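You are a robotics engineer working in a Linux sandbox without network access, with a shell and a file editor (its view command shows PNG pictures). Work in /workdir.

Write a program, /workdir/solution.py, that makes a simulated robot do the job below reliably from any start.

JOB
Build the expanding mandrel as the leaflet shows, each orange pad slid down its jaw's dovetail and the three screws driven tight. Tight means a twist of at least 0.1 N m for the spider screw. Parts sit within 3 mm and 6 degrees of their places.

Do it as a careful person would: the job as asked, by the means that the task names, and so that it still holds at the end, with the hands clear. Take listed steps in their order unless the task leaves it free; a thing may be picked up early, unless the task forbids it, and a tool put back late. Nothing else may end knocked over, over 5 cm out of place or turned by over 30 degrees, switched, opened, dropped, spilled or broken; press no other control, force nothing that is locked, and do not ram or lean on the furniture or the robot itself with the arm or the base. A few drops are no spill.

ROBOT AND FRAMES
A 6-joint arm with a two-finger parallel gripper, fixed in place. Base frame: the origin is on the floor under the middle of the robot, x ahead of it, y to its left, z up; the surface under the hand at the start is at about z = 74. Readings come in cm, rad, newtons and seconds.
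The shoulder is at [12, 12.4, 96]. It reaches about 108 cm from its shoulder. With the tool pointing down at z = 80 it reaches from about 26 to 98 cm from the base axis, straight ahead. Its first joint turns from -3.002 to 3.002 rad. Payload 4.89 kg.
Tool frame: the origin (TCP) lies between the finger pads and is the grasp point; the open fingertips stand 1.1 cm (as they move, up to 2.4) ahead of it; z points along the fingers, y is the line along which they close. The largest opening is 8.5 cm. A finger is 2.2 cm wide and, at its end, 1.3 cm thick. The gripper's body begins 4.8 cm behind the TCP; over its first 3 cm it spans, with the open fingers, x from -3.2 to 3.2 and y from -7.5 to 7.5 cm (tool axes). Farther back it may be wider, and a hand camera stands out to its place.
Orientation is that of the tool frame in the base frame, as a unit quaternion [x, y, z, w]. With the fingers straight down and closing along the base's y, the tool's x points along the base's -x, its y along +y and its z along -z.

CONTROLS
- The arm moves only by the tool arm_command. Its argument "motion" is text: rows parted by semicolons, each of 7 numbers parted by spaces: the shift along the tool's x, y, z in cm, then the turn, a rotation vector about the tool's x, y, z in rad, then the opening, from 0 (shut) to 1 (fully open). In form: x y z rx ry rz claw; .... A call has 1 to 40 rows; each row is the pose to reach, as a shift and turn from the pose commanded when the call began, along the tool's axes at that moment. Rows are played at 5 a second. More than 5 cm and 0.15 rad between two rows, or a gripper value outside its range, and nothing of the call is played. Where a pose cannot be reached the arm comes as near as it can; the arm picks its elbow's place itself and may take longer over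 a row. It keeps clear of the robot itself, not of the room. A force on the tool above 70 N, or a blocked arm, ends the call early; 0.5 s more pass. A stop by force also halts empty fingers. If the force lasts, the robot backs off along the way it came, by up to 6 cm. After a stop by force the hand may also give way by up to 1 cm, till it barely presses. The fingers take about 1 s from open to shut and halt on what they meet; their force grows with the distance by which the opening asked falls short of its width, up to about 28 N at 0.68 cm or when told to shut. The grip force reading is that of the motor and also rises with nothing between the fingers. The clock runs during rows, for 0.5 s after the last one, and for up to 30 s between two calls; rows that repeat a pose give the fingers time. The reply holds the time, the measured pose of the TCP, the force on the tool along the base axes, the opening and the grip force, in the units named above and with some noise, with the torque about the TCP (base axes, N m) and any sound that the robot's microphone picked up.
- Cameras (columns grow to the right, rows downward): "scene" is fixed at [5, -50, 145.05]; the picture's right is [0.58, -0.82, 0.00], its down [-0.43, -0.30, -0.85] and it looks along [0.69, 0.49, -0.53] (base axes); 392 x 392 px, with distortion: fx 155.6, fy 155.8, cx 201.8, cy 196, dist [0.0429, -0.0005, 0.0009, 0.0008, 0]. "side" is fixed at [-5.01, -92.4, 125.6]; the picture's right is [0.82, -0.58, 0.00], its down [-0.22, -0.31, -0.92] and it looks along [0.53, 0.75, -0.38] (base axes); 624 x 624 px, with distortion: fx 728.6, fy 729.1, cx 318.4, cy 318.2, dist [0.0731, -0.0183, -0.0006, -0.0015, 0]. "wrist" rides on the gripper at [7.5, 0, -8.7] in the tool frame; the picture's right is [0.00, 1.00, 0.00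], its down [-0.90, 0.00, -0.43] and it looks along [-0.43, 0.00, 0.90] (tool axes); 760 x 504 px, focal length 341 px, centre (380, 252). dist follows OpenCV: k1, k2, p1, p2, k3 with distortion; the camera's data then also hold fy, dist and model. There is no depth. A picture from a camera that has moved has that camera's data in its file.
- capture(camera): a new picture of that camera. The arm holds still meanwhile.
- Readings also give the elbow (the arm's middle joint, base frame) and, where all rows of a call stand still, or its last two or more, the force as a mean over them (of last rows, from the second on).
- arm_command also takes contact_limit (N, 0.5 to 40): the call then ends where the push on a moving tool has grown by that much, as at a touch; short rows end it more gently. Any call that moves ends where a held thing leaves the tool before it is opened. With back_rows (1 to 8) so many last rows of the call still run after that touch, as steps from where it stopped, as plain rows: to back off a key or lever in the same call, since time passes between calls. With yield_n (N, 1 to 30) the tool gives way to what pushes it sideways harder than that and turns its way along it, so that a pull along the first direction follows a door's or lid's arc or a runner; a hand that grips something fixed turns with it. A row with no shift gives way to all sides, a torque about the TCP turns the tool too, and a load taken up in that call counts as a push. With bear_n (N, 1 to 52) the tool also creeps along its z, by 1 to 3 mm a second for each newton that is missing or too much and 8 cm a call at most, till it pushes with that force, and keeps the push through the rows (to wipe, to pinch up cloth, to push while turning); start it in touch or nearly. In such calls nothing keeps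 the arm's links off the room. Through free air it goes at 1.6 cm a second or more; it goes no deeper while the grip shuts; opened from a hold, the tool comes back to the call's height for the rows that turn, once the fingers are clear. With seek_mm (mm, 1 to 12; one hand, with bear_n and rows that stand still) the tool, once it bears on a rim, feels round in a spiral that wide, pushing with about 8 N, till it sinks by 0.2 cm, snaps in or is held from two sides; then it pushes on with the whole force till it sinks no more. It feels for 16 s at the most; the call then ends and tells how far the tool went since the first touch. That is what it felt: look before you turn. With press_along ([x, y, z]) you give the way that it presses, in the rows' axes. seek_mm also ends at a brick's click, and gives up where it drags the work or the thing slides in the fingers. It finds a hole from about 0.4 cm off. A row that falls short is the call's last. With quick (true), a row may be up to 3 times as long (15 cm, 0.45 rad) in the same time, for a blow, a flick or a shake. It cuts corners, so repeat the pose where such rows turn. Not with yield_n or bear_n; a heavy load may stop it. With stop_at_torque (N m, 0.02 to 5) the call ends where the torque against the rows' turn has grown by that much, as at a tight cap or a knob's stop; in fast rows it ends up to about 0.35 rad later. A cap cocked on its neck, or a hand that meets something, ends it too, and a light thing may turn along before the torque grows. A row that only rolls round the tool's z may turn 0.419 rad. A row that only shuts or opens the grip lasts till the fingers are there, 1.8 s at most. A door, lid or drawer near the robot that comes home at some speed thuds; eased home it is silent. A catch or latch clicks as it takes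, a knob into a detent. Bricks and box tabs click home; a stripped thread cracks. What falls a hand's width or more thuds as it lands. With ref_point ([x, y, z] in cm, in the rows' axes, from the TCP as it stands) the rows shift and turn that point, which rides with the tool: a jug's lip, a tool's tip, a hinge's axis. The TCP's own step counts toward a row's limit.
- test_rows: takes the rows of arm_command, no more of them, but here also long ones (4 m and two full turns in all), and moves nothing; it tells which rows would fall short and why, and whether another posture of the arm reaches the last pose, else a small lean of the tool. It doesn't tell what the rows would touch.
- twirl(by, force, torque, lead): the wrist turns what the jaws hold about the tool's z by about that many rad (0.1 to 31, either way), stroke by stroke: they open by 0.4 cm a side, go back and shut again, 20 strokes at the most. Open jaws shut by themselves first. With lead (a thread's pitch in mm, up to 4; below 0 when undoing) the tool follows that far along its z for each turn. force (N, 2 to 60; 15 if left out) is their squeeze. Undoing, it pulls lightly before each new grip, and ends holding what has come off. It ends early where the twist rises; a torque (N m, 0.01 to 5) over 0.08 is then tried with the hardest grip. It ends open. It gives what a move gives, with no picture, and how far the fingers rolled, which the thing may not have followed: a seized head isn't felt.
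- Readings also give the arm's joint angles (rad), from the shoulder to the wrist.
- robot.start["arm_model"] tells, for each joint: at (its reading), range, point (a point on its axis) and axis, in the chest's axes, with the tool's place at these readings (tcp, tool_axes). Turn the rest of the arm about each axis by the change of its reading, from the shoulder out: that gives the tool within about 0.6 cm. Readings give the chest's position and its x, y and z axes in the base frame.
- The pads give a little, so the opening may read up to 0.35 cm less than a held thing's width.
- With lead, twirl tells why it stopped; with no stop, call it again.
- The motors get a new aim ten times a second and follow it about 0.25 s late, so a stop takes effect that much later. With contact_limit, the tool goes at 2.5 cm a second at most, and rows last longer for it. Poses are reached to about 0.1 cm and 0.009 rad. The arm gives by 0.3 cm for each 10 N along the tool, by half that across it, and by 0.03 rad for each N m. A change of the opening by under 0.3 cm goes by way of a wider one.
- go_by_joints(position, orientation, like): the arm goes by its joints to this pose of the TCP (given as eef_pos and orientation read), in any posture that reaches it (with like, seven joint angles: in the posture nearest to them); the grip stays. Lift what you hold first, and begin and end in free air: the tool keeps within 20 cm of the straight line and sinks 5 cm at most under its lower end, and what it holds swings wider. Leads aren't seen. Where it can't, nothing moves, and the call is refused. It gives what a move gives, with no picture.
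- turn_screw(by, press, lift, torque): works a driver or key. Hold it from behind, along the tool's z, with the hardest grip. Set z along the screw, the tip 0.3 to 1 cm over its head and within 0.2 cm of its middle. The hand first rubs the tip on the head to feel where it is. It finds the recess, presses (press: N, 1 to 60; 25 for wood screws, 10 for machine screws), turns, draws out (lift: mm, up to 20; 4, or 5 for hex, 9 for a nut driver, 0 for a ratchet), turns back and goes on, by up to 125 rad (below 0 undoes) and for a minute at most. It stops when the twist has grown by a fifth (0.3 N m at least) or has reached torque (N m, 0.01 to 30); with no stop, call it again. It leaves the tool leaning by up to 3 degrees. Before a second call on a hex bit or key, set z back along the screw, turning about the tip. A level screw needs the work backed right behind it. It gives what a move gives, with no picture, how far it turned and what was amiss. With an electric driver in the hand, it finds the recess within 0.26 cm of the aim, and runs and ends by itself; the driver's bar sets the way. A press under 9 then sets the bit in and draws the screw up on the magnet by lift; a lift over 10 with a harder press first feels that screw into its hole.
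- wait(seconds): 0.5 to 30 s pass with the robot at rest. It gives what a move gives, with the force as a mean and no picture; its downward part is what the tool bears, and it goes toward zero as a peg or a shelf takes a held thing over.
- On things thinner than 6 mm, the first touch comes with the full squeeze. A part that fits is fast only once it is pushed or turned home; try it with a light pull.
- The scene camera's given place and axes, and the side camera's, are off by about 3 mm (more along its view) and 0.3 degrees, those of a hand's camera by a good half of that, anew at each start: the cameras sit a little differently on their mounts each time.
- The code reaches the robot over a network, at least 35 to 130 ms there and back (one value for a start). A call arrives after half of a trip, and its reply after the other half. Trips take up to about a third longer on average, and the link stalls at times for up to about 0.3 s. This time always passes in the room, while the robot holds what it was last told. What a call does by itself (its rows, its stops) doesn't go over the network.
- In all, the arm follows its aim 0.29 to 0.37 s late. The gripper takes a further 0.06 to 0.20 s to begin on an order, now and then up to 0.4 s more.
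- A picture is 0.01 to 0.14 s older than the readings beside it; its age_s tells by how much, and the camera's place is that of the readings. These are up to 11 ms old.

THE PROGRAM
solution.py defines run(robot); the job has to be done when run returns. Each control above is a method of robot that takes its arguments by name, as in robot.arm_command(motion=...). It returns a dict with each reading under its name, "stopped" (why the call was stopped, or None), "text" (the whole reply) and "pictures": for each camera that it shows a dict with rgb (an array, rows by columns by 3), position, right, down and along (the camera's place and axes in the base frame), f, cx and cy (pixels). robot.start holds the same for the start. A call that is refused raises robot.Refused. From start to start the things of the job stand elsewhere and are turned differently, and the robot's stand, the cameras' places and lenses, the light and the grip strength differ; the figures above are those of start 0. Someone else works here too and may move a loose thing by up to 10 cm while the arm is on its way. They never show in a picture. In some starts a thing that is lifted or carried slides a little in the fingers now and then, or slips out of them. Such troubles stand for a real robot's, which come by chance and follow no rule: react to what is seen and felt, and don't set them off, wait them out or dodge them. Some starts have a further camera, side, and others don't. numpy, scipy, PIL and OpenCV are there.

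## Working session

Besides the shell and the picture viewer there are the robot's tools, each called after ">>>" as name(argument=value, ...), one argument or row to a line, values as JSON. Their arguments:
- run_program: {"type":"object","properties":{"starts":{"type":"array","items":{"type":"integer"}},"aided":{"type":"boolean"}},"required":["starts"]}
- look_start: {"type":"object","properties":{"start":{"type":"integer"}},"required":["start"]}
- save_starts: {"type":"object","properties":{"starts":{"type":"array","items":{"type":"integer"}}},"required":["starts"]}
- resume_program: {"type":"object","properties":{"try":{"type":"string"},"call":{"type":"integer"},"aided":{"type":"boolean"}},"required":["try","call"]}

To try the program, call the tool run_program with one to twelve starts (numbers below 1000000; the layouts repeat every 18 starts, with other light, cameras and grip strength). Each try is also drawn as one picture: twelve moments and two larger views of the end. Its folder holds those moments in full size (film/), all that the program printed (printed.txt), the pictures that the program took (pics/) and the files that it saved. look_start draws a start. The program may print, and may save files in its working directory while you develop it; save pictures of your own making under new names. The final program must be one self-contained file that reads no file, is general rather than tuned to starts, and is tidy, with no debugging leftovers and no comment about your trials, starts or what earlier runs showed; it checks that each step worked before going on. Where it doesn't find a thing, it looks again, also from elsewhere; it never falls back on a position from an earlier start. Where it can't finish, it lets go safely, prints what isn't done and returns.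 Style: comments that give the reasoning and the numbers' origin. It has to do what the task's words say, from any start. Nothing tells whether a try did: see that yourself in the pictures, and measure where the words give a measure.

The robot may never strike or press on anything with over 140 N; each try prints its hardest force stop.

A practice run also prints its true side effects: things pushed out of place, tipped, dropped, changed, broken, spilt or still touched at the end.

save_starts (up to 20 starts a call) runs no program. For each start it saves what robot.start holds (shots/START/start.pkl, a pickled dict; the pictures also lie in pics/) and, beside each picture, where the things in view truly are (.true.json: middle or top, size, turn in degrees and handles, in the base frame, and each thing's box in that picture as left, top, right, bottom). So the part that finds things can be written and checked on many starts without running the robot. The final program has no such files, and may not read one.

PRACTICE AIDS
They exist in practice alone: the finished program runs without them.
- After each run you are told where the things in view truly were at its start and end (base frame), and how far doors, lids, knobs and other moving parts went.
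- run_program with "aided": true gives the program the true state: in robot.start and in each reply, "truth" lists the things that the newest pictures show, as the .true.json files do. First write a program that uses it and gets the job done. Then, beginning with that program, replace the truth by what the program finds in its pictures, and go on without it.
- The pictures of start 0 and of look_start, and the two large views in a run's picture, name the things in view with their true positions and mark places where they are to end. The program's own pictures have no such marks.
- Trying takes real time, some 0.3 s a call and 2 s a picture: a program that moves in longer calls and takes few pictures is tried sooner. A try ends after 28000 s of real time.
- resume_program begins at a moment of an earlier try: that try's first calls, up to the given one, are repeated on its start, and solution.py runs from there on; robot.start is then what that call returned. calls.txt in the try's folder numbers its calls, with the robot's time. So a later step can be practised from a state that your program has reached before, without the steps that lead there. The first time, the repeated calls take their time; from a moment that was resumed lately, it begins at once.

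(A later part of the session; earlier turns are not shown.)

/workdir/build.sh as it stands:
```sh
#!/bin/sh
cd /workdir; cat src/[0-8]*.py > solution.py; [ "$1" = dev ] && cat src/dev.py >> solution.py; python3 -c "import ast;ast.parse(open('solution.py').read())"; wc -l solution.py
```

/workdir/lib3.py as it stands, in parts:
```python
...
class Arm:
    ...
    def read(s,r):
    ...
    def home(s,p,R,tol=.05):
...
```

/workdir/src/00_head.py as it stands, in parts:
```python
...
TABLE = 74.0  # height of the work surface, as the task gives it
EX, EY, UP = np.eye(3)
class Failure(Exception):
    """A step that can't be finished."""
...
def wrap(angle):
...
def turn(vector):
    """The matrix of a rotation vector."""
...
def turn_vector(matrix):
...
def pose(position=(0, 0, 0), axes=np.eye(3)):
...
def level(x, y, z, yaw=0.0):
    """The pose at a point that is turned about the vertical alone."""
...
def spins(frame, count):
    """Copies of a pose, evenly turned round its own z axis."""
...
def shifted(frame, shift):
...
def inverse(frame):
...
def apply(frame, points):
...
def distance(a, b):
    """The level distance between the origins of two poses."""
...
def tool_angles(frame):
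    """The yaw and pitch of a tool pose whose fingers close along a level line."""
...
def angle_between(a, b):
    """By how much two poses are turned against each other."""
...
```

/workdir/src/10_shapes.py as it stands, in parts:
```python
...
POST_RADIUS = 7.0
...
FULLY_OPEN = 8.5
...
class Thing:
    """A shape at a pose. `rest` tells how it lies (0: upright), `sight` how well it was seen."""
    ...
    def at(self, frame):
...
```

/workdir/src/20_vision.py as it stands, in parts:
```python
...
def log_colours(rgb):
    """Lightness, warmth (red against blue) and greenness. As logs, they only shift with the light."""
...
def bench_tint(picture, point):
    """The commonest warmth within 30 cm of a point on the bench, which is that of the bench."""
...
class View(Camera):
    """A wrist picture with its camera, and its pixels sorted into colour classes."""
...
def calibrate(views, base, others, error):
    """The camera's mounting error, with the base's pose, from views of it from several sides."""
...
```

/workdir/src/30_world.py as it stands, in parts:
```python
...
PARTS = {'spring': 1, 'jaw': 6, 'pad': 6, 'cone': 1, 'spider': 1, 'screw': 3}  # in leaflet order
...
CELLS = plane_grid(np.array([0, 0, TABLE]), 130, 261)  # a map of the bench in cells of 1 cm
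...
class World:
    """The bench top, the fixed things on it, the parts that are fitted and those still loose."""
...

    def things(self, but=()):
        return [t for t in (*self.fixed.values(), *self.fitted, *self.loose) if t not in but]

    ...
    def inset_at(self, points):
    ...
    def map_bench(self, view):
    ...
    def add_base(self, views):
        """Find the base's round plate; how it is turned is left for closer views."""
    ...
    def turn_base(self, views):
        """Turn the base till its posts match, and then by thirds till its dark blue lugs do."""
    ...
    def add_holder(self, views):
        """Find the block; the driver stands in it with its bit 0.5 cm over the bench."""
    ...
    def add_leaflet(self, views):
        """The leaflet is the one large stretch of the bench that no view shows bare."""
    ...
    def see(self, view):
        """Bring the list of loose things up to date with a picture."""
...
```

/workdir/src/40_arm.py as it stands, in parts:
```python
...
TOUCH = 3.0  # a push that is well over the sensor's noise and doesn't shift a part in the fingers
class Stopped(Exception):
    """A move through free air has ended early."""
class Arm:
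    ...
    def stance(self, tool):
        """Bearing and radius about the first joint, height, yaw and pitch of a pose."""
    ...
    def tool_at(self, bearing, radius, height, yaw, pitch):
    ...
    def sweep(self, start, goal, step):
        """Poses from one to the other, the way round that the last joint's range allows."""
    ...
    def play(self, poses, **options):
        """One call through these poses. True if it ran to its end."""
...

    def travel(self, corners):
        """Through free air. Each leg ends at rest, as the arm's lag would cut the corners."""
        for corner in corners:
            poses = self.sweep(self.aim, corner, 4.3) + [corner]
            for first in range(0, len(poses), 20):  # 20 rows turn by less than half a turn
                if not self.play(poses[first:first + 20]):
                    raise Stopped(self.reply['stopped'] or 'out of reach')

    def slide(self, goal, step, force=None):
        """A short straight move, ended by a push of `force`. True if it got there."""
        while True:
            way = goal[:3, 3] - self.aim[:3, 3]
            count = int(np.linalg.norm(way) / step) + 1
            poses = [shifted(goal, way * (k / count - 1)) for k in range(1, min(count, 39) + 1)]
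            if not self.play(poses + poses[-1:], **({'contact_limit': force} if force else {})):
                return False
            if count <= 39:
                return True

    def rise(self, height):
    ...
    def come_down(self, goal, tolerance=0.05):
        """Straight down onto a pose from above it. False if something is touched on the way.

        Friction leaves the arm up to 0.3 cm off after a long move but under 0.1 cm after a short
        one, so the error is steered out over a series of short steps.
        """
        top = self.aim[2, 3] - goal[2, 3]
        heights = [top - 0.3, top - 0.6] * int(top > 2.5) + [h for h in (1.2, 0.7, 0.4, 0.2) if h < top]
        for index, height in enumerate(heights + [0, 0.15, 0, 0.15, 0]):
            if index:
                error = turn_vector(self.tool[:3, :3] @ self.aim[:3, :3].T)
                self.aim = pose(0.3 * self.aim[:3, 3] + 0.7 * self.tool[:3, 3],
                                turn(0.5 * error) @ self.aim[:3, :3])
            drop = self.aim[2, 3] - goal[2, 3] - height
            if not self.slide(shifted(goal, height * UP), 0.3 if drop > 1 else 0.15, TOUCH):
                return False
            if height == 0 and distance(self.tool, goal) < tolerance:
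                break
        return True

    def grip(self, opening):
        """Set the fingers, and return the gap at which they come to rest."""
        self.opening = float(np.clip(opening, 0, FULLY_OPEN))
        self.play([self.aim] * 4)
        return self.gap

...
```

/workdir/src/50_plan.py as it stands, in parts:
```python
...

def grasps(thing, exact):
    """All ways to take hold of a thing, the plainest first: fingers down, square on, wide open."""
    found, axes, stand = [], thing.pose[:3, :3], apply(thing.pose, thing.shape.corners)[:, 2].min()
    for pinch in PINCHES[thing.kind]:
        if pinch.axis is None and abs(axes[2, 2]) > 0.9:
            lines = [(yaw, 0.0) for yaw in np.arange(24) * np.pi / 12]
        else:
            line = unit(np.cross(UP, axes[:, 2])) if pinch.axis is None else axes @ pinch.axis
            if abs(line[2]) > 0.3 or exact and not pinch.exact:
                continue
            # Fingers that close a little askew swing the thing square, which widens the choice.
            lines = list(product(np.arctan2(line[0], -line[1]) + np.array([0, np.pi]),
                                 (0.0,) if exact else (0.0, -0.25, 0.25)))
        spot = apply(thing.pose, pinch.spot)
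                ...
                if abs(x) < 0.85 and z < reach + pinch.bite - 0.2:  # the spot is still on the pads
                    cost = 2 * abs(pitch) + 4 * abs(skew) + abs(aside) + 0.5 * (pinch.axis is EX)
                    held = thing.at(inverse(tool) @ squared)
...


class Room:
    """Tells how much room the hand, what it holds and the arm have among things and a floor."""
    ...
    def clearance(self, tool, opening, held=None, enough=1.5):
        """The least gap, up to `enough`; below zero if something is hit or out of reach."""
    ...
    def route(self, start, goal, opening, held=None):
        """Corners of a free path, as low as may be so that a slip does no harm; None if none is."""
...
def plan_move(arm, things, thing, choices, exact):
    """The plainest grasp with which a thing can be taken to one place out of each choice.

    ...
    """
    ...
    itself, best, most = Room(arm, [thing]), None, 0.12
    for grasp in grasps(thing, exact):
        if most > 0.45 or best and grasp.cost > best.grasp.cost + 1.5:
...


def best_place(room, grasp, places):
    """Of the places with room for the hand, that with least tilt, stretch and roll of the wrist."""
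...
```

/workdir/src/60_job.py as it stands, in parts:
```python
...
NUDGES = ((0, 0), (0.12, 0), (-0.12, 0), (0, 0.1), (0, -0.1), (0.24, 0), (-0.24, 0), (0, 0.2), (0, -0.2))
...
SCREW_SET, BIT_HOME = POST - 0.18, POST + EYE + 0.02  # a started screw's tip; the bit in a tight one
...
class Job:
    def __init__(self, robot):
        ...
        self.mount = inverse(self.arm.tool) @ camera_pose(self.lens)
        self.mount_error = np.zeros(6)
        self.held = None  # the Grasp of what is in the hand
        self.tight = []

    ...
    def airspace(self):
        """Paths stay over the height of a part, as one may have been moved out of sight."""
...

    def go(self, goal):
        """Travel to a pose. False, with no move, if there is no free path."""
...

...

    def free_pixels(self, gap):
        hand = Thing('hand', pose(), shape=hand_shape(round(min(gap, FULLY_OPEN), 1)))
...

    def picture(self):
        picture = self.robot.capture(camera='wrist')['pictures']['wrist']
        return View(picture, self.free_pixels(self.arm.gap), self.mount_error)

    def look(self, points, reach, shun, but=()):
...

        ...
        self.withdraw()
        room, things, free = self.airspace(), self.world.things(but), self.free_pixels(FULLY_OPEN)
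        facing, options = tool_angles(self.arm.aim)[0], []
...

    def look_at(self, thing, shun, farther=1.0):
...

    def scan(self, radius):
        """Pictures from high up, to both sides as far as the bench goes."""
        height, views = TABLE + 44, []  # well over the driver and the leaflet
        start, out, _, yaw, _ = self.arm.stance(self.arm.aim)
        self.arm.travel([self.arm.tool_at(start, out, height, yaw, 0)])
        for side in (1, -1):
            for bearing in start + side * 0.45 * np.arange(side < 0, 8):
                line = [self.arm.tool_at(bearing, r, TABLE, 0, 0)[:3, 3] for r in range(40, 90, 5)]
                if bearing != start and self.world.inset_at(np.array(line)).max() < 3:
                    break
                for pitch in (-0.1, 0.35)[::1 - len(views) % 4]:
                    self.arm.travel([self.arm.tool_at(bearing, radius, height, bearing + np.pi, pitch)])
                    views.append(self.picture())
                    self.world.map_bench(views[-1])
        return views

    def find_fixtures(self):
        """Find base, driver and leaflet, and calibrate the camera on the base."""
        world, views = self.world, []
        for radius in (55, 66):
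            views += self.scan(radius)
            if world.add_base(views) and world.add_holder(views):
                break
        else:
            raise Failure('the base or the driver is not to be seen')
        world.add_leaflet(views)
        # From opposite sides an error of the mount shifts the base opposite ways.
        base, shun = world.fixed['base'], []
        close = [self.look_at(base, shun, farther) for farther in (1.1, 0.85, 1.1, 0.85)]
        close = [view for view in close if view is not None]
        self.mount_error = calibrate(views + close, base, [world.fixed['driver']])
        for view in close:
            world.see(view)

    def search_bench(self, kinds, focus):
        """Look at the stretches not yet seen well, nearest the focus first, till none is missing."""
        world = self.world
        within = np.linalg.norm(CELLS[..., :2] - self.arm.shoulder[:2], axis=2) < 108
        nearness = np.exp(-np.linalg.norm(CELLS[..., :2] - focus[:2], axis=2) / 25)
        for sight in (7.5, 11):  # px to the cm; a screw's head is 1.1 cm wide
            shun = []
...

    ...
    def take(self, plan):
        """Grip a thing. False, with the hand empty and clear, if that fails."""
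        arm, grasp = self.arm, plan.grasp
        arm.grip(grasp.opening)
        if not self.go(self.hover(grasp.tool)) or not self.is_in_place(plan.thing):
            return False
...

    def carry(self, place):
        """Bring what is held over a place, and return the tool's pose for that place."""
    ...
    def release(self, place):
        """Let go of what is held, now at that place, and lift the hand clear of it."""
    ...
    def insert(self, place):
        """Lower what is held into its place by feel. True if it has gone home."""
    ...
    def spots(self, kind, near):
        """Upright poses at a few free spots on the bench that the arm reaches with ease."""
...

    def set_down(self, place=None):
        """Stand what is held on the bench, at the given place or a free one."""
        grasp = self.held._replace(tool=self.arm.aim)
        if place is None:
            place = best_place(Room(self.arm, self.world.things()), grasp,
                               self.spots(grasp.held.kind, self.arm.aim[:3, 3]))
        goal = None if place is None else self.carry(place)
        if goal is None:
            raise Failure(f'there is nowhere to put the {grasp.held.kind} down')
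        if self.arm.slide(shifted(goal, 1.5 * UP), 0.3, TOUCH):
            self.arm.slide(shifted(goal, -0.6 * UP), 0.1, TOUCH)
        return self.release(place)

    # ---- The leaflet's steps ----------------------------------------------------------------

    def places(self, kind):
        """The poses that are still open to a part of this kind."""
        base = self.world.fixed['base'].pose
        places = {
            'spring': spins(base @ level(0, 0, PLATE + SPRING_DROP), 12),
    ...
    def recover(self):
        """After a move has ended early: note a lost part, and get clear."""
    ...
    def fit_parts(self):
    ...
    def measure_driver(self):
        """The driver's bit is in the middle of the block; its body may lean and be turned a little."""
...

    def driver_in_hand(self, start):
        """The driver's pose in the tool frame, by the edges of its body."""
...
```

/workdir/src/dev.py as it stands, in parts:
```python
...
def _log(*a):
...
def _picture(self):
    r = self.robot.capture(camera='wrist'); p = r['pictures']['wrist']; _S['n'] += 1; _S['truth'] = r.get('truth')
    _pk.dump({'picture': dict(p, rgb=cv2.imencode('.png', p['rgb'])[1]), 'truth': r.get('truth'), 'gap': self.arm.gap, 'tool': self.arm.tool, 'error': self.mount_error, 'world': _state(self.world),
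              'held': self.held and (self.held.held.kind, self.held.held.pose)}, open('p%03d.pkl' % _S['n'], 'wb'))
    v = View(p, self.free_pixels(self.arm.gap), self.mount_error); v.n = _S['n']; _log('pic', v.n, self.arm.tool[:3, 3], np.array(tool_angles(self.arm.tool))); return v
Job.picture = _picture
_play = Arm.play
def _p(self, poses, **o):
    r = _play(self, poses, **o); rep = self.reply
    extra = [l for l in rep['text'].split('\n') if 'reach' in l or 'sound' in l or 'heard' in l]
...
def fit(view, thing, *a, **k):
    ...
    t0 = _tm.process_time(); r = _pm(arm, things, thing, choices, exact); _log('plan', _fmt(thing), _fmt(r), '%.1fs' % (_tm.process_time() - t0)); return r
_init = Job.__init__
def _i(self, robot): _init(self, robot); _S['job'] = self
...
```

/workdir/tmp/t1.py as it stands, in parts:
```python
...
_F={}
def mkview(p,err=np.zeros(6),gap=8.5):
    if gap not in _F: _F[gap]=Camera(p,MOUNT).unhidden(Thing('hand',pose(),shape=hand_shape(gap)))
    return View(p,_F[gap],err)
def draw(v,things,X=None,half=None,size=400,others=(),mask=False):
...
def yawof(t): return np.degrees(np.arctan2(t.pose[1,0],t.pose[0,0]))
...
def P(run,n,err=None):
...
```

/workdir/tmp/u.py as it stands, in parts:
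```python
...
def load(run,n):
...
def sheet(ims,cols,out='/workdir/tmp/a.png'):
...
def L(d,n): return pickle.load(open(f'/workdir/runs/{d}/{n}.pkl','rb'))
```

View /workdir/tmp/a.png

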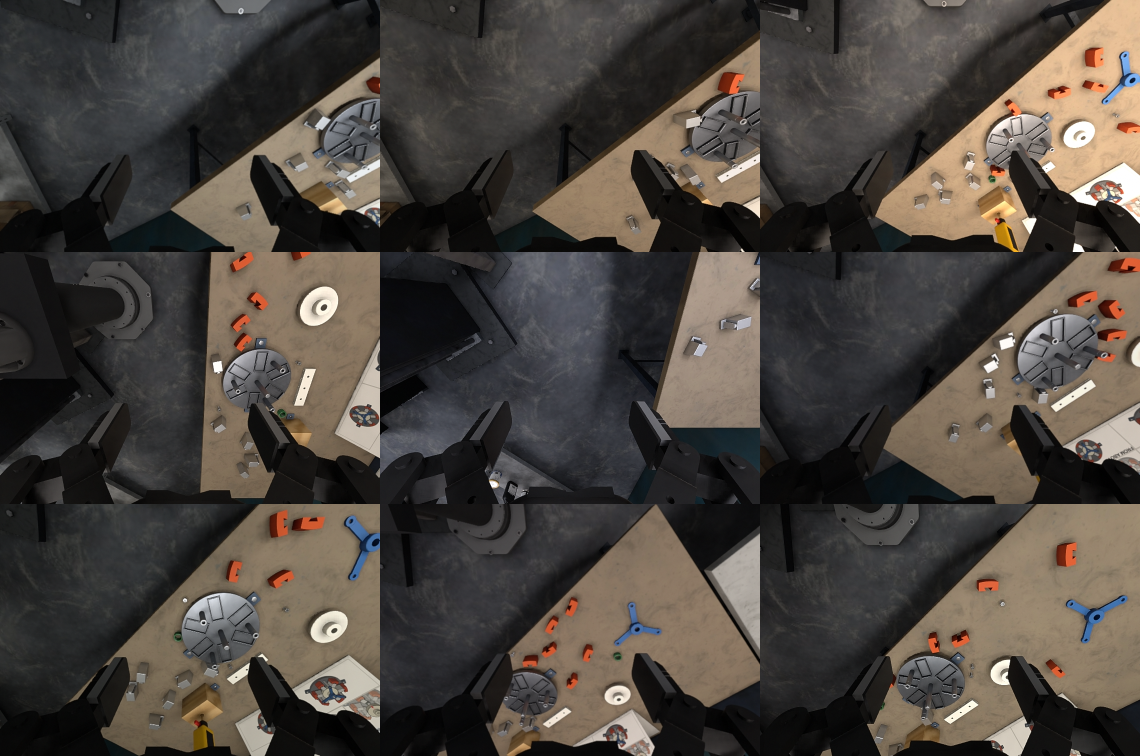

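```bash
cd /workdir; cat > tmp/ed.py <<'E'
def sub(f,a,b,n=1):
    f='/workdir/src/'+f; s=open(f).read(); assert s.count(a)>=1,(f,a); open(f,'w').write(s.replace(a,b) if n==0 else s.replace(a,b,n))
def between(f,a,b,new):
    f='/workdir/src/'+f; s=open(f).read(); i=s.index(a); j=s.index(b,i) if b else len(s); open(f,'w').write(s[:i]+new+s[j:])
E
cd tmp; python3 - <<'E'
from ed import *
between('20_vision.py','def bench_tint(','class View(','''def bench_tint(picture):
    """The bench's warmth: it is the warmest plain area that fills 4 % of a picture from above."""
    light, warm, green = (image[::10, ::10].ravel() for image in log_colours(picture['rgb']))
    warm = warm[(light > 3.9) & (abs(green) < 0.1)]
    alike = (abs(warm - warm[:, None]) < 0.04).sum(1)
    warmest = warm[alike >= min(0.04 * len(light), alike.max())].max()
    return warm[np.argmax(alike * (abs(warm - warmest) < 0.1))]


''')
E
sed -i 's/def mkview(p,err=np.zeros(6),gap=8.5):/def mkview(p,err=np.zeros(6),gap=8.5,tint=None):/; s/return View(p,_F\[gap\],err)/return View(p,_F[gap],err,bench_tint(p) if tint is None else tint)/; s/round(min(d\[.gap.\],8.5),1)); v.d=d/round(min(d["gap"],8.5),1),d.get("tint")); v.d=d/' t1.py
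cat > t10.py <<'E'
exec(open('t1.py').read())
for N in range(18):
    s=pickle.load(open(f'/workdir/shots/{N}/start.pkl','rb')); print(N,'%.2f'%bench_tint(s['pictures']['wrist']),end=' ')
    if glob.glob(f'/workdir/runs/005_start{N}'): print(np.round([bench_tint(L(f'005_start{N}',n)['pictures']['wrist']) for n in ('high','s0','s2','s4')],2),end='')
    print(end=' | ')
E
python3 t10.py
```

```text
0 0.42  | 1 0.24 [0.26 0.28 0.27 0.27] | 2 0.38 [0.38 0.41 0.39 0.4 ] | 3 0.33  | 4 0.19 [0.2  0.21 0.19 0.2 ] | 5 0.31  | 6 0.43 [0.42 0.44 0.44 0.44] | 7 0.36 [0.36 0.37 0.37 0.37] | 8 0.37  | 9 0.32 [0.32 0.33 0.32 0.32] | 10 0.27 [0.28 0.29 0.28 0.28] | 11 0.32  | 12 0.16 [0.16 0.17 0.16 0.16] | 13 0.33 [0.34 0.36 0.35 0.35] | 14 0.20 [0.21 0.23 0.22 0.22] | 15 0.35 [0.36 0.36 0.36 0.36] | 16 0.28  | 17 0.25 [0.26 0.27 0.26 0.26] | 
```

```bash
cd /workdir/tmp; python3 - <<'E'
from ed import *
between('40_arm.py','    def travel(self, corners):','    def slide(','''    def travel(self, corners):
        """Through free air, with a rest of 0.4 s at each corner, or the arm's lag would cut it."""
        poses = [frame for start, corner in zip([self.aim] + corners, corners)
                 for frame in self.sweep(start, corner, 4.3) + [corner] * 2][:-1]
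        while poses:
            # A call has up to 40 rows, and its turns must stay short of half a turn.
            count = next((k for k, frame in enumerate(poses[:40])
                          if angle_between(self.aim, frame) > 2.8), 40)
            if not self.play(poses[:count]):
                raise Stopped(self.reply['stopped'] or 'out of reach')
            del poses[:count]

''')
between('40_arm.py','        top = self.aim[2, 3] - goal[2, 3]\n','    def grip(','''        top = self.aim[2, 3] - goal[2, 3]
        heights = [height for height in (top - 0.4, top - 0.8) if height > 0.7] + [0.4] * int(top > 0.5)
        for index, height in enumerate(heights + [0, 0.2, 0, 0.2, 0]):
            if index and height and distance(self.tool, goal) < tolerance:
                continue
            if index:
                error = turn_vector(self.tool[:3, :3] @ self.aim[:3, :3].T)
                self.aim = pose(0.3 * self.aim[:3, 3] + 0.7 * self.tool[:3, 3],
                                turn(0.5 * error) @ self.aim[:3, :3])
            drop = self.aim[2, 3] - goal[2, 3] - height
            if not self.slide(shifted(goal, height * UP), 0.35 if drop > 1 else 0.15, TOUCH):
                return False
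            if height == 0 and distance(self.tool, goal) < tolerance:
                break
        return True

''')
sub('50_plan.py','def grasps(thing, exact):','def grasps(thing, exact, facing):')
sub('50_plan.py',"cost = 2 * abs(pitch) + 4 * abs(skew) + abs(aside) + 0.5 * (pinch.axis is EX)","cost = (2 * abs(pitch) + 4 * abs(skew) + abs(aside) + 0.5 * (pinch.axis is EX)\n                            + 0.05 * abs(wrap(yaw - facing)))")
sub('50_plan.py','in grasps(thing, exact):','in grasps(thing, exact, tool_angles(arm.aim)[0]):')
sub('30_world.py','''    def things(self, but=()):
''','''    def things(self, but=()):
''')
f='60_job.py'
sub(f,"        self.mount_error = np.zeros(6)\n","        self.mount_error, self.tint = np.zeros(6), None\n")
between(f,'    def go(self, goal):','    def free_pixels(','''    def hand(self):
        """The hand's opening, and what it holds."""
        return (self.arm.gap, self.held.held) if self.held else (self.arm.opening, None)

    def go(self, goal):
        """Travel to a pose. False, with no move, if there is no free path."""
        corners = self.airspace().route(self.arm.aim, goal, *self.hand())
        if corners is not None:
            self.arm.travel(corners)
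        return corners is not None

    def hover(self, tool):
        return self.airspace().hover(tool, *self.hand())

    def withdraw(self):
        """Straight up, till the hand is clear of everything."""
        if self.airspace().clearance(self.arm.aim, *self.hand()) < 1:
            if not self.arm.rise(self.hover(self.arm.aim)[2, 3] - self.arm.aim[2, 3]):
                raise Stopped(self.arm.reply['stopped'] or 'out of reach')

''')
sub(f,"        return View(picture, self.free_pixels(self.arm.gap), self.mount_error)","""        if self.tint is None:
            self.tint = bench_tint(picture)
        return View(picture, self.free_pixels(self.arm.gap), self.mount_error, self.tint)""")
sub(f,"room, things, free = self.airspace(), self.world.things(but), self.free_pixels(FULLY_OPEN)","room, things, free = self.airspace(), self.world.things(but), self.free_pixels(self.arm.gap)")
sub(f,"""            if min(room.clearance(tool, gap) for gap in (0, self.arm.gap, FULLY_OPEN)) > 1.2 \\
                    and self.go(tool):
                if self.arm.opening < FULLY_OPEN:
                    self.arm.grip(FULLY_OPEN)
""","""            if min(room.clearance(tool, gap) for gap in (0, 4, FULLY_OPEN)) > 1.2 and self.go(tool):
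""")
between(f,'    def scan(self, radius):','    def search_bench(','''    def scan(self, radius):
        """Pictures from high up, to both sides as far as the bench goes."""
        height, views = TABLE + 44, []  # well over the driver and the leaflet
        start, out, _, yaw, _ = self.arm.stance(self.arm.aim)
        self.arm.travel([self.arm.tool_at(start, out, height, yaw, 0)])
        for side in (1, -1):
            for bearing in start + side * 0.5 * np.arange(side < 0, 7):
                line = [self.arm.tool_at(bearing, r, TABLE, 0, 0)[:3, 3] for r in range(40, 90, 5)]
                if bearing != start and self.world.inset_at(np.array(line)).max() < 3:
                    break
                self.arm.travel([self.arm.tool_at(bearing, radius, height, bearing + np.pi, -0.1)])
                views.append(self.picture())
                self.world.map_bench(views[-1])
        return views

    def find_fixtures(self):
        """Find base, driver and leaflet, and calibrate the camera on the base."""
        world, views = self.world, []
        for radius in (55, 68, 45):
            views += self.scan(radius)
            if world.add_base(views) and world.add_holder(views):
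                break
        else:
            raise Failure('the base or the driver is not to be seen')
        world.add_leaflet(views)
        # From opposite sides an error of the mount shifts the base opposite ways.
        base, shun = world.fixed['base'], []
        close = [self.look_at(base, shun, farther) for farther in (1.0, 0.75, 1.0, 0.75)]
        close = [view for view in close if view is not None]
        plate, others = Thing('plate', base.pose), [world.fixed['driver']]
        error = calibrate(close + views, plate, others, self.mount_error)
        base.pose = plate.pose
        world.turn_base(close)
        self.mount_error = calibrate(close + views, base, others, error)
        world.add_holder(close + views)
        for view in close:
            world.see(view)

''')
sub(f,'''        world = self.world
        within =''','''        world = self.world
        self.withdraw()
        self.arm.opening = FULLY_OPEN  # open fingers hide least
        within =''')
sub(f,"        arm.grip(grasp.opening)\n        if not self.go(","        arm.opening = grasp.opening\n        if not self.go(")
between(f,'    def set_down(self, place=None):','    # ---- The leaflet','''    def set_down(self, place=None):
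        """Stand what is held on the bench, at the given place or a free one."""
        arm, kind = self.arm, self.held.held.kind
        for _ in range(3):
            if place is None:
                place = best_place(Room(arm, self.world.things()), self.held._replace(tool=arm.aim),
                                   self.spots(kind, arm.aim[:3, 3]))
            if place is None:
                break
            goal = self.carry(place)
            if goal is not None and arm.slide(shifted(goal, 1.4 * UP), 0.35, TOUCH):
                arm.slide(shifted(goal, -0.6 * UP), 0.12, TOUCH)
                return self.release(place)
            # An early touch: something stands there unseen.
            self.world.bare[np.linalg.norm(CELLS - place[:3, 3], axis=2) < 7] = False
            place = None
        raise Failure(f'there is nowhere to put the {kind} down')

''')
between(f,'    def driver_in_hand(',None,'''    def driver_in_hand(self, guess):
        """The driver's pose in the tool frame, by the edges of its body."""
        driver = self.held.held.at(self.arm.tool @ guess)
        x, y, z = self.arm.tool[:3, :3].T
        freedom = np.column_stack([np.r_[x, 0, 0, 0], np.r_[y, 0, 0, 0], np.r_[z, 0, 0, 0],
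                                   np.r_[0, 0, 0, y]])
        fit(self.picture(), driver, 0.8, freedom=freedom)
        return inverse(self.arm.tool) @ driver.pose

    def drive(self, place):
        """Run one screw home. The driver starts when it is pushed on with more than 6 N."""
        arm, goal = self.arm, place @ inverse(self.held.held.pose)
        for nudge in NUDGES[::2]:
            aim = shifted(goal, place[:3, :2] @ nudge)
            arm.come_down(shifted(aim, 1.5 * UP))
            arm.slide(aim, 0.1, TOUCH)
            for _ in range(3):
                twisted = arm.drive(apply(arm.tool @ self.held.held.pose, np.zeros(3)), 14, 0.2)
                if twisted and arm.tool[2, 3] - goal[2, 3] < 0.3:
                    return True
            arm.rise(goal[2, 3] + 3 - arm.aim[2, 3])
        return False

    def drive_screws(self):
        world = self.world
        screws = [frame @ level(POST_RADIUS, 0, BIT_HOME) for frame in spins(world.fixed['base'].pose, 3)]
        for _ in range(3):
            driver = self.measure_driver()
            drawn = [shifted(driver.pose, 3 * UP)]  # with the 6 cm of any way down: out of the block
            plan = plan_move(self.arm, world.things(), driver,
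                             [spins(screw, 12) for screw in screws] + [drawn], True)
            if plan is not None and self.take(plan):
                break
        else:
            raise Failure('the driver could not be taken')
        last = self.driver_in_hand(self.held.held.pose)
        for place in plan.places[:3] + [driver.pose]:
            self.carry(place)
            last = self.driver_in_hand(last)
            if place is driver.pose:
                if not self.insert(place):
                    raise Failure('the driver would not go back into its block')
                self.release(place)
            elif self.drive(place):
                self.tight.append(place)

    def build(self):
        self.find_fixtures()
        self.search_bench(PARTS, self.world.fixed['base'].middle)
        self.fit_parts()
        self.drive_screws()

    def finish(self):
        """Put down what is still held, and leave the hand open high over the work."""
        self.recover()
        bearing, radius, _, yaw, _ = self.arm.stance(self.arm.aim)
        if self.go(self.arm.tool_at(bearing, min(radius, 55), TABLE + 34, yaw, 0)):
            self.arm.grip(FULLY_OPEN)


def run(robot):
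    job = Job(robot)
    for step in (job.build, job.finish):
        try:
            step()
        except (Failure, Stopped, robot.Refused) as trouble:
            print('Stopped:', trouble)
    fitted = [thing.kind for thing in job.world.fitted]
    left = [f'{count - fitted.count(kind)} {kind}(s) not fitted' for kind, count in PARTS.items()
            if fitted.count(kind) < count]
    if len(job.tight) < 3:
        left.append(f'{3 - len(job.tight)} screw(s) not tight')
    print('Not done: ' + ', '.join(left) if left else 'The mandrel is built and its screws are tight.')
''')
f='dev.py'
sub(f,"'error': self.mount_error,","'error': self.mount_error, 'tint': self.tint,")
sub(f,"_S['truth'] = r.get('truth')\n","_S['truth'] = r.get('truth')\n    if self.tint is None: self.tint = bench_tint(p)\n")
sub(f,"self.mount_error); v.n","self.mount_error, self.tint); v.n")
sub(f,"def _p(self, poses, **o):\n","_LIMIT = 1900\ndef _p(self, poses, **o):\n    if self.reply['t'] - self.robot.start['t'] > _LIMIT: raise RuntimeError('dev time limit')\n")
sub(f,"_init = Job.__init__","""_dih = Job.driver_in_hand
def _dh(self, g):
    r = _dih(self, g); _log('inhand', r[:3, 3], 'held', self.held.held.pose[:3, 3], turn_vector(r[:3, :3] @ self.held.held.pose[:3, :3].T) * 100); return r
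Job.driver_in_hand = _dh
_ff = Job.find_fixtures
def _f(self):
    _ff(self); _log('fixtures', self.mount_error * (1, 1, 1, 1e3, 1e3, 1e3), *map(_fmt, self.world.fixed.values()))
Job.find_fixtures = _f
_init = Job.__init__""")
E
cat > t11.py <<'E'
exec(open('t1.py').read())
t0=time.time(); tint=0.42
def Q(n): 
    v=P('020',n,np.zeros(6)); return mkview(v.d['picture'],np.zeros(6),8.5,tint)
views=[Q(n) for n in (1,4,5,8,9)]; close=[Q(n) for n in (11,12,13,14)]
world=World()
for v in views: world.map_bench(v)
print(world.add_base(views),world.add_holder(views)); world.add_leaflet(views); print(time.time()-t0)
base=world.fixed['base']; plate, others = Thing('plate', base.pose), [world.fixed['driver']]
error = calibrate(close + views, plate, others, np.zeros(6)); print(error,plate.pose[:3,3]); base.pose = plate.pose
world.turn_base(close); error = calibrate(close + views, base, others, error); print(error,time.time()-t0); world.add_holder(close+views)
for k,t in world.fixed.items(): print(k,t.pose[:3,3],yawof(t))
for v in close: world.see(v); print(time.time()-t0,[(t.kind,t.rest) for t in world.loose])
sheet([draw(v,world.things(),mask=True) for v in (views[0],close[0])],2)
E
python3 t11.py
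```

```text
True True
2.848979949951172
[-0.084  0.036  0.167 -0.001  0.     0.   ] [ 48.803 -15.456  74.   ]
[-0.099  0.115  0.205  0.001  0.001 -0.   ] 7.654579162597656
base [ 48.805 -15.458  74.   ] -179.9628987674825
holder [ 64.051 -36.228  74.   ] 0.2296860064886097
driver [ 64.051 -36.228  74.5  ] 0.2296860064886097
leaflet [ 82.515 -14.861  74.   ] -0.0869169084118442
wall [ 82.515 -14.861  74.   ] -0.0869169084118442
14.335909605026245 [('cone', 0), ('jaw', 0), ('strip', 0), ('jaw', 0), ('jaw', 0), ('jaw', 3), ('jaw', 0), ('screw', 0), ('screw', 0), ('screw', 0), ('pad', 0), ('pad', 0), ('pad', 0), ('spring', 0)]
15.038117408752441 [('cone', 0), ('jaw', 0), ('strip', 0), ('jaw', 0), ('jaw', 0), ('jaw', 3), ('jaw', 0), ('screw', 0), ('screw', 0), ('screw', 0), ('pad', 0), ('pad', 0), ('pad', 0), ('spring', 0), ('pad', 0)]
15.756682634353638 [('cone', 0), ('jaw', 0), ('strip', 0), ('jaw', 0), ('jaw', 0), ('jaw', 3), ('jaw', 0), ('screw', 0), ('screw', 0), ('screw', 0), ('pad', 0), ('pad', 0), ('pad', 0), ('spring', 0), ('pad', 0), ('pad', 0)]
17.30772089958191 [('cone', 0), ('jaw', 0), ('strip', 0), ('jaw', 0), ('jaw', 0), ('jaw', 0), ('screw', 0), ('screw', 0), ('screw', 0), ('pad', 0), ('pad', 0), ('pad', 0), ('spring', 0), ('pad', 0), ('pad', 0), ('jaw', 0), ('screw', 1), ('pad', 0)]
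```

```bash
cd /workdir; ./build.sh dev
```

```text
1768 solution.py
```

>>> run_program(
  starts=[0,1,4,7,9,12],
  aided=true,
)

```text
start 0: the program ran to its end; ended at 1149 s after 537 calls; force stops 0; side effects: none; picture: runs/021_start0/film.png
truly, at the start (base frame, cm): mandrel jaw middle [62.1, -6.8, 76.1], turned 103.0 degrees; orange rubber pad middle [40.0, 8.4, 75.7], turned 31.0 degrees; mandrel jaw middle [40.7, -27.0, 76.1], turned 172.0 degrees; orange rubber pad middle [55.1, -2.5, 75.7], turned 75.0 degrees; mandrel jaw middle [50.9, -51.8, 76.1], turned -58.0 degrees; orange rubber pad middle [39.7, 26.3, 75.7], turned 118.0 degrees; mandrel jaw middle [38.5, -6.4, 76.1], turned 158.0 degrees; orange rubber pad middle [50.5, 3.5, 75.7], turned -75.0 degrees; mandrel jaw middle [58.8, -41.4, 76.1], turned 122.0 degrees; orange rubber pad middle [46.7, 9.6, 75.7], turned -1.0 degrees; mandrel jaw middle [48.9, -42.9, 76.1], turned 83.0 degrees; orange rubber pad middle [56.7, 10.4, 75.7], turned -132.0 degrees; green return spring middle [46.7, -1.3, 74.9], turned 112.0 degrees; white spreader cone middle [68.8, 1.8, 76.0], turned 140.0 degrees; blue retaining spider middle [53.9, 24.3, 74.9], turned 46.0 degrees; spider screw middle [41.1, 1.1, 74.9], turned -79.0 degrees
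truly, at the end (base frame, cm): mandrel jaw middle [48.8, -8.9, 78.7], turned 90.0 degrees; orange rubber pad middle [56.6, -10.9, 79.1], turned 30.0 degrees; mandrel jaw middle [43.3, -18.6, 78.7], turned -150.0 degrees; orange rubber pad middle [48.8, -6.4, 79.1], turned 90.0 degrees; mandrel jaw middle [54.5, -18.7, 78.7], turned -30.0 degrees; orange rubber pad middle [41.1, -11.0, 79.1], turned 150.0 degrees; mandrel jaw middle [43.3, -12.2, 78.7], turned 150.0 degrees; orange rubber pad middle [48.8, -24.3, 79.1], turned -91.0 degrees; mandrel jaw middle [48.8, -21.8, 78.7], turned -90.0 degrees; orange rubber pad middle [56.6, -20.0, 79.1], turned -30.0 degrees; mandrel jaw middle [54.4, -12.2, 78.7], turned 30.0 degrees; orange rubber pad middle [41.0, -19.9, 79.1], turned -149.0 degrees; green return spring middle [48.8, -15.5, 77.5], turned 92.0 degrees; white spreader cone middle [48.8, -15.4, 80.4], turned 111.0 degrees; blue retaining spider middle [49.8, -16.9, 83.4], turned 30.0 degrees; spider screw middle [52.4, -9.3, 82.6], turned -146.0 degrees
The mandrel is built and its screws are tight.

start 1: the program ran to its end; ended at 1202 s after 543 calls; force stops 0; side effects: none; picture: runs/021_start1/film.png
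truly, at the start (base frame, cm): mandrel jaw middle [73.1, 17.1, 76.1], turned -112.0 degrees; orange rubber pad middle [47.5, 18.0, 75.7], turned -43.0 degrees; mandrel jaw middle [81.4, 22.7, 76.1], turned -133.0 degrees; orange rubber pad middle [38.0, 29.5, 75.7], turned 158.0 degrees; mandrel jaw middle [92.3, -9.0, 76.1], turned 126.0 degrees; orange rubber pad middle [40.0, 41.6, 75.7], turned -107.0 degrees; mandrel jaw middle [70.7, 4.0, 76.1], turned -53.0 degrees; orange rubber pad middle [41.4, 52.7, 75.7], turned -149.0 degrees; mandrel jaw middle [80.5, -0.1, 76.1], turned -158.0 degrees; orange rubber pad middle [64.4, 39.9, 75.7], turned -5.0 degrees; mandrel jaw middle [56.6, 5.3, 76.1], turned -23.0 degrees; orange rubber pad middle [27.0, 45.0, 75.7], turned 49.0 degrees; green return spring middle [47.5, 29.5, 74.9], turned -77.0 degrees; white spreader cone middle [51.3, 41.7, 76.0], turned -55.0 degrees; blue retaining spider middle [57.5, 60.7, 74.9], turned 89.0 degrees; spider screw middle [87.0, 22.9, 74.9], turned -64.0 degrees
truly, at the end (base frame, cm): mandrel jaw middle [65.0, 14.2, 78.7], turned -44.0 degrees; orange rubber pad middle [66.8, 12.4, 79.1], turned -46.0 degrees; mandrel jaw middle [62.0, 25.0, 78.7], turned 75.0 degrees; orange rubber pad middle [54.2, 25.1, 79.1], turned 136.0 degrees; mandrel jaw middle [55.9, 23.3, 78.7], turned 135.0 degrees; orange rubber pad middle [51.7, 16.5, 79.1], turned -165.0 degrees; mandrel jaw middle [54.1, 17.1, 78.7], turned -165.0 degrees; orange rubber pad middle [62.6, 27.4, 79.1], turned 75.0 degrees; mandrel jaw middle [58.7, 12.5, 78.7], turned -105.0 degrees; orange rubber pad middle [58.0, 10.1, 79.1], turned -105.0 degrees; mandrel jaw middle [66.6, 20.4, 78.7], turned 15.0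 degrees; orange rubber pad middle [68.9, 21.1, 79.1], turned 15.0 degrees; green return spring middle [60.3, 18.6, 77.5], turned -91.0 degrees; white spreader cone middle [60.4, 18.7, 80.4], turned -70.0 degrees; blue retaining spider middle [62.2, 18.3, 83.4], turned 75.0 degrees; spider screw middle [87.0, 22.9, 74.9], turned -64.0 degrees
Stopped: a screw would not go into its place
Not done: 1 screw(s) not fitted, 3 screw(s) not tight

start 4: the program ran to its end; ended at 696 s after 203 calls; force stops 0; side effects: none; picture: runs/021_start4/film.png
truly, at the start (base frame, cm): mandrel jaw middle [81.6, 0.2, 76.1], turned -44.0 degrees; orange rubber pad middle [62.5, 5.7, 75.7], turned 167.0 degrees; mandrel jaw middle [89.2, -3.7, 76.1], turned 73.0 degrees; orange rubber pad middle [30.5, 34.6, 75.7], turned -122.0 degrees; mandrel jaw middle [69.8, 4.5, 76.1], turned -98.0 degrees; orange rubber pad middle [41.7, 22.9, 75.7], turned 95.0 degrees; mandrel jaw middle [75.2, 17.4, 76.1], turned 54.0 degrees; orange rubber pad middle [63.6, 42.3, 75.7], turned 5.0 degrees; mandrel jaw middle [75.0, 3.4, 76.1], turned -111.0 degrees; orange rubber pad middle [31.6, 43.3, 75.7], turned -153.0 degrees; mandrel jaw middle [78.5, -11.5, 76.1], turned 24.0 degrees; orange rubber pad middle [56.6, 52.3, 75.7], turned 173.0 degrees; green return spring middle [50.7, 29.1, 74.9], turned 91.0 degrees; white spreader cone middle [51.6, 40.1, 76.0], turned -59.0 degrees; blue retaining spider middle [45.1, 56.2, 74.9], turned 175.0 degrees; spider screw middle [53.5, 9.4, 74.9], turned 121.0 degrees
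truly, at the end (base frame, cm): mandrel jaw middle [81.6, 0.2, 76.1], turned -44.0 degrees; orange rubber pad middle [62.5, 5.7, 75.7], turned 167.0 degrees; mandrel jaw middle [89.2, -3.7, 76.1], turned 73.0 degrees; orange rubber pad middle [30.5, 34.6, 75.7], turned -122.0 degrees; mandrel jaw middle [69.8, 4.5, 76.1], turned -98.0 degrees; orange rubber pad middle [41.7, 22.9, 75.7], turned 95.0 degrees; mandrel jaw middle [75.2, 17.4, 76.1], turned 54.0 degrees; orange rubber pad middle [63.6, 42.3, 75.7], turned 5.0 degrees; mandrel jaw middle [75.0, 3.4, 76.1], turned -111.0 degrees; orange rubber pad middle [31.6, 43.3, 75.7], turned -153.0 degrees; mandrel jaw middle [78.5, -11.5, 76.1], turned 24.0 degrees; orange rubber pad middle [56.6, 52.3, 75.7], turned 173.0 degrees; green return spring middle [50.7, 29.1, 74.9], turned 91.0 degrees; white spreader cone middle [51.6, 40.1, 76.0], turned -59.0 degrees; blue retaining spider middle [45.1, 56.2, 74.9], turned 175.0 degrees; spider screw middle [53.5, 9.4, 74.9], turned 121.0 degrees
Stopped: a spring is not to be found
Not done: 1 spring(s) not fitted, 6 jaw(s) not fitted, 6 pad(s) not fitted, 1 cone(s) not fitted, 1 spider(s) not fitted, 3 screw(s) not fitted, 3 screw(s) not tight

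start 7: the program ran to its end; ended at 27 s after 21 calls; force stops 0; side effects: none; picture: runs/021_start7/film.png
truly, at the start (base frame, cm): mandrel jaw middle [99.2, 3.1, 76.1], turned -99.0 degrees; orange rubber pad middle [67.4, 5.7, 75.7], turned -25.0 degrees; mandrel jaw middle [100.4, -5.5, 76.1], turned -26.0 degrees; orange rubber pad middle [54.0, 25.9, 75.7], turned -71.0 degrees; mandrel jaw middle [82.3, -5.9, 76.1], turned 72.0 degrees; orange rubber pad middle [52.5, 33.2, 75.7], turned 53.0 degrees; mandrel jaw middle [95.9, 22.8, 76.1], turned -75.0 degrees; orange rubber pad middle [53.7, 20.3, 75.7], turned 1.0 degrees; mandrel jaw middle [84.9, 20.9, 76.1], turned 180.0 degrees; orange rubber pad middle [34.9, 43.7, 75.7], turned -27.0 degrees; mandrel jaw middle [76.7, 2.7, 76.1], turned 115.0 degrees; orange rubber pad middle [55.1, 47.9, 75.7], turned -9.0 degrees; green return spring middle [44.9, 34.1, 74.9], turned -28.0 degrees; white spreader cone middle [72.7, 44.2, 76.0], turned 1.0 degrees; blue retaining spider middle [43.9, 56.5, 74.9], turned -98.0 degrees; spider screw middle [76.2, 28.2, 74.4], turned -74.0 degrees
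truly, at the end (base frame, cm): mandrel jaw middle [99.2, 3.1, 76.1], turned -99.0 degrees; orange rubber pad middle [67.4, 5.7, 75.7], turned -25.0 degrees; mandrel jaw middle [100.4, -5.5, 76.1], turned -26.0 degrees; orange rubber pad middle [54.0, 25.9, 75.7], turned -71.0 degrees; mandrel jaw middle [82.3, -5.9, 76.1], turned 72.0 degrees; orange rubber pad middle [52.5, 33.2, 75.7], turned 53.0 degrees; mandrel jaw middle [95.9, 22.8, 76.1], turned -75.0 degrees; orange rubber pad middle [53.7, 20.3, 75.7], turned 1.0 degrees; mandrel jaw middle [84.9, 20.9, 76.1], turned 180.0 degrees; orange rubber pad middle [34.9, 43.7, 75.7], turned -27.0 degrees; mandrel jaw middle [76.7, 2.7, 76.1], turned 115.0 degrees; orange rubber pad middle [55.1, 47.9, 75.7], turned -9.0 degrees; green return spring middle [44.9, 34.1, 74.9], turned -28.0 degrees; white spreader cone middle [72.7, 44.2, 76.0], turned 1.0 degrees; blue retaining spider middle [43.9, 56.5, 74.9], turned -98.0 degrees; spider screw middle [76.2, 28.2, 74.4], turned -74.0 degrees
Stopped: the base or the driver is not to be seen
Not done: 1 spring(s) not fitted, 6 jaw(s) not fitted, 6 pad(s) not fitted, 1 cone(s) not fitted, 1 spider(s) not fitted, 3 screw(s) not fitted, 3 screw(s) not tight

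start 9: the program ran to its end; ended at 1311 s after 632 calls; force stops 0; side effects: none; picture: runs/021_start9/film.png
truly, at the start (base frame, cm): mandrel jaw middle [90.2, 9.0, 76.1], turned -31.0 degrees; orange rubber pad middle [50.7, 25.6, 75.7], turned -99.0 degrees; mandrel jaw middle [79.4, 2.0, 76.1], turned -9.0 degrees; orange rubber pad middle [29.6, 51.5, 75.7], turned -1.0 degrees; mandrel jaw middle [86.5, -2.0, 76.1], turned 178.0 degrees; orange rubber pad middle [33.2, 44.0, 75.7], turned -59.0 degrees; mandrel jaw middle [77.6, 21.8, 76.1], turned 66.0 degrees; orange rubber pad middle [52.3, 36.5, 75.7], turned -147.0 degrees; mandrel jaw middle [81.7, 14.1, 76.1], turned -58.0 degrees; orange rubber pad middle [41.8, 39.6, 75.7], turned 1.0 degrees; mandrel jaw middle [100.3, 4.0, 76.1], turned 77.0 degrees; orange rubber pad middle [41.9, 33.7, 75.7], turned -75.0 degrees; green return spring middle [67.7, 12.7, 74.9], turned -139.0 degrees; white spreader cone middle [64.5, 51.7, 76.0], turned 91.0 degrees; blue retaining spider middle [46.8, 54.8, 74.9], turned 86.0 degrees; spider screw middle [60.0, 40.0, 74.9], turned 100.0 degrees
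truly, at the end (base frame, cm): mandrel jaw middle [59.1, 22.1, 78.7], turned -165.0 degrees; orange rubber pad middle [67.6, 32.3, 79.1], turned 75.0 degrees; mandrel jaw middle [71.7, 25.4, 78.7], turned 15.0 degrees; orange rubber pad middle [71.8, 17.4, 79.1], turned -45.0 degrees; mandrel jaw middle [63.7, 17.6, 78.7], turned -105.0 degrees; orange rubber pad middle [63.1, 15.3, 79.1], turned -105.0 degrees; mandrel jaw middle [60.9, 28.3, 78.7], turned 135.0 degrees; orange rubber pad middle [56.7, 21.5, 79.1], turned -165.0 degrees; mandrel jaw middle [69.9, 19.2, 78.7], turned -45.0 degrees; orange rubber pad middle [59.1, 30.1, 79.1], turned 135.0 degrees; mandrel jaw middle [67.0, 30.0, 78.7], turned 75.0 degrees; orange rubber pad middle [74.1, 26.1, 79.1], turned 15.0 degrees; green return spring middle [65.3, 23.8, 77.5], turned -123.0 degrees; white spreader cone middle [65.4, 23.7, 80.4], turned 78.0 degrees; blue retaining spider middle [67.0, 23.3, 83.4], turned 75.0 degrees; spider screw middle [60.5, 18.8, 82.6], turned 29.0 degrees
The mandrel is built and its screws are tight.

start 12: the program ran to its end; ended at 1363 s after 662 calls; force stops 0; side effects: none; picture: runs/021_start12/film.png
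truly, at the start (base frame, cm): mandrel jaw middle [38.0, 20.7, 76.1], turned 87.0 degrees; orange rubber pad middle [42.2, 45.8, 75.7], turned 25.0 degrees; mandrel jaw middle [90.6, -14.4, 76.1], turned 12.0 degrees; orange rubber pad middle [41.2, 38.4, 75.7], turned -3.0 degrees; mandrel jaw middle [72.2, -14.6, 76.1], turned 162.0 degrees; orange rubber pad middle [33.2, 26.3, 75.7], turned 5.0 degrees; mandrel jaw middle [79.0, -9.0, 76.1], turned 80.0 degrees; orange rubber pad middle [70.4, 8.8, 75.7], turned -82.0 degrees; mandrel jaw middle [72.2, -3.0, 76.1], turned 125.0 degrees; orange rubber pad middle [30.5, 34.5, 75.7], turned -164.0 degrees; mandrel jaw middle [61.5, -3.0, 76.1], turned 59.0 degrees; orange rubber pad middle [59.5, 49.0, 75.7], turned -148.0 degrees; green return spring middle [59.4, 27.5, 74.9], turned 97.0 degrees; white spreader cone middle [54.9, 34.9, 76.0], turned 180.0 degrees; blue retaining spider middle [28.1, 51.3, 74.9], turned -125.0 degrees; spider screw middle [74.7, 2.6, 74.9], turned 70.0 degrees
truly, at the end (base frame, cm): mandrel jaw middle [75.4, -14.8, 76.1], turned -65.0 degrees; orange rubber pad middle [61.7, 7.3, 79.0], turned -45.0 degrees; mandrel jaw middle [61.6, 15.3, 78.7], turned 15.0 degrees; orange rubber pad middle [64.1, 16.0, 79.1], turned 15.0 degrees; mandrel jaw middle [49.2, 12.0, 78.7], turned -165.0 degrees; orange rubber pad middle [46.8, 11.3, 79.1], turned -165.0 degrees; mandrel jaw middle [57.1, 19.9, 78.7], turned 75.0 degrees; orange rubber pad middle [53.0, 5.1, 79.1], turned -104.0 degrees; mandrel jaw middle [50.8, 18.2, 78.7], turned 135.0 degrees; orange rubber pad middle [49.1, 20.0, 79.1], turned 135.0 degrees; mandrel jaw middle [53.7, 7.5, 78.7], turned -105.0 degrees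; orange rubber pad middle [57.7, 22.3, 79.1], turned 75.0 degrees; green return spring middle [55.4, 13.6, 77.5], turned 78.0 degrees; white spreader cone middle [55.5, 13.7, 80.4], turned 162.0 degrees; blue retaining spider middle [55.0, 15.4, 83.4], turned -165.0 degrees; spider screw middle [53.6, 20.5, 82.6], turned 11.0 degrees
The mandrel is built and its screws are tight.
```

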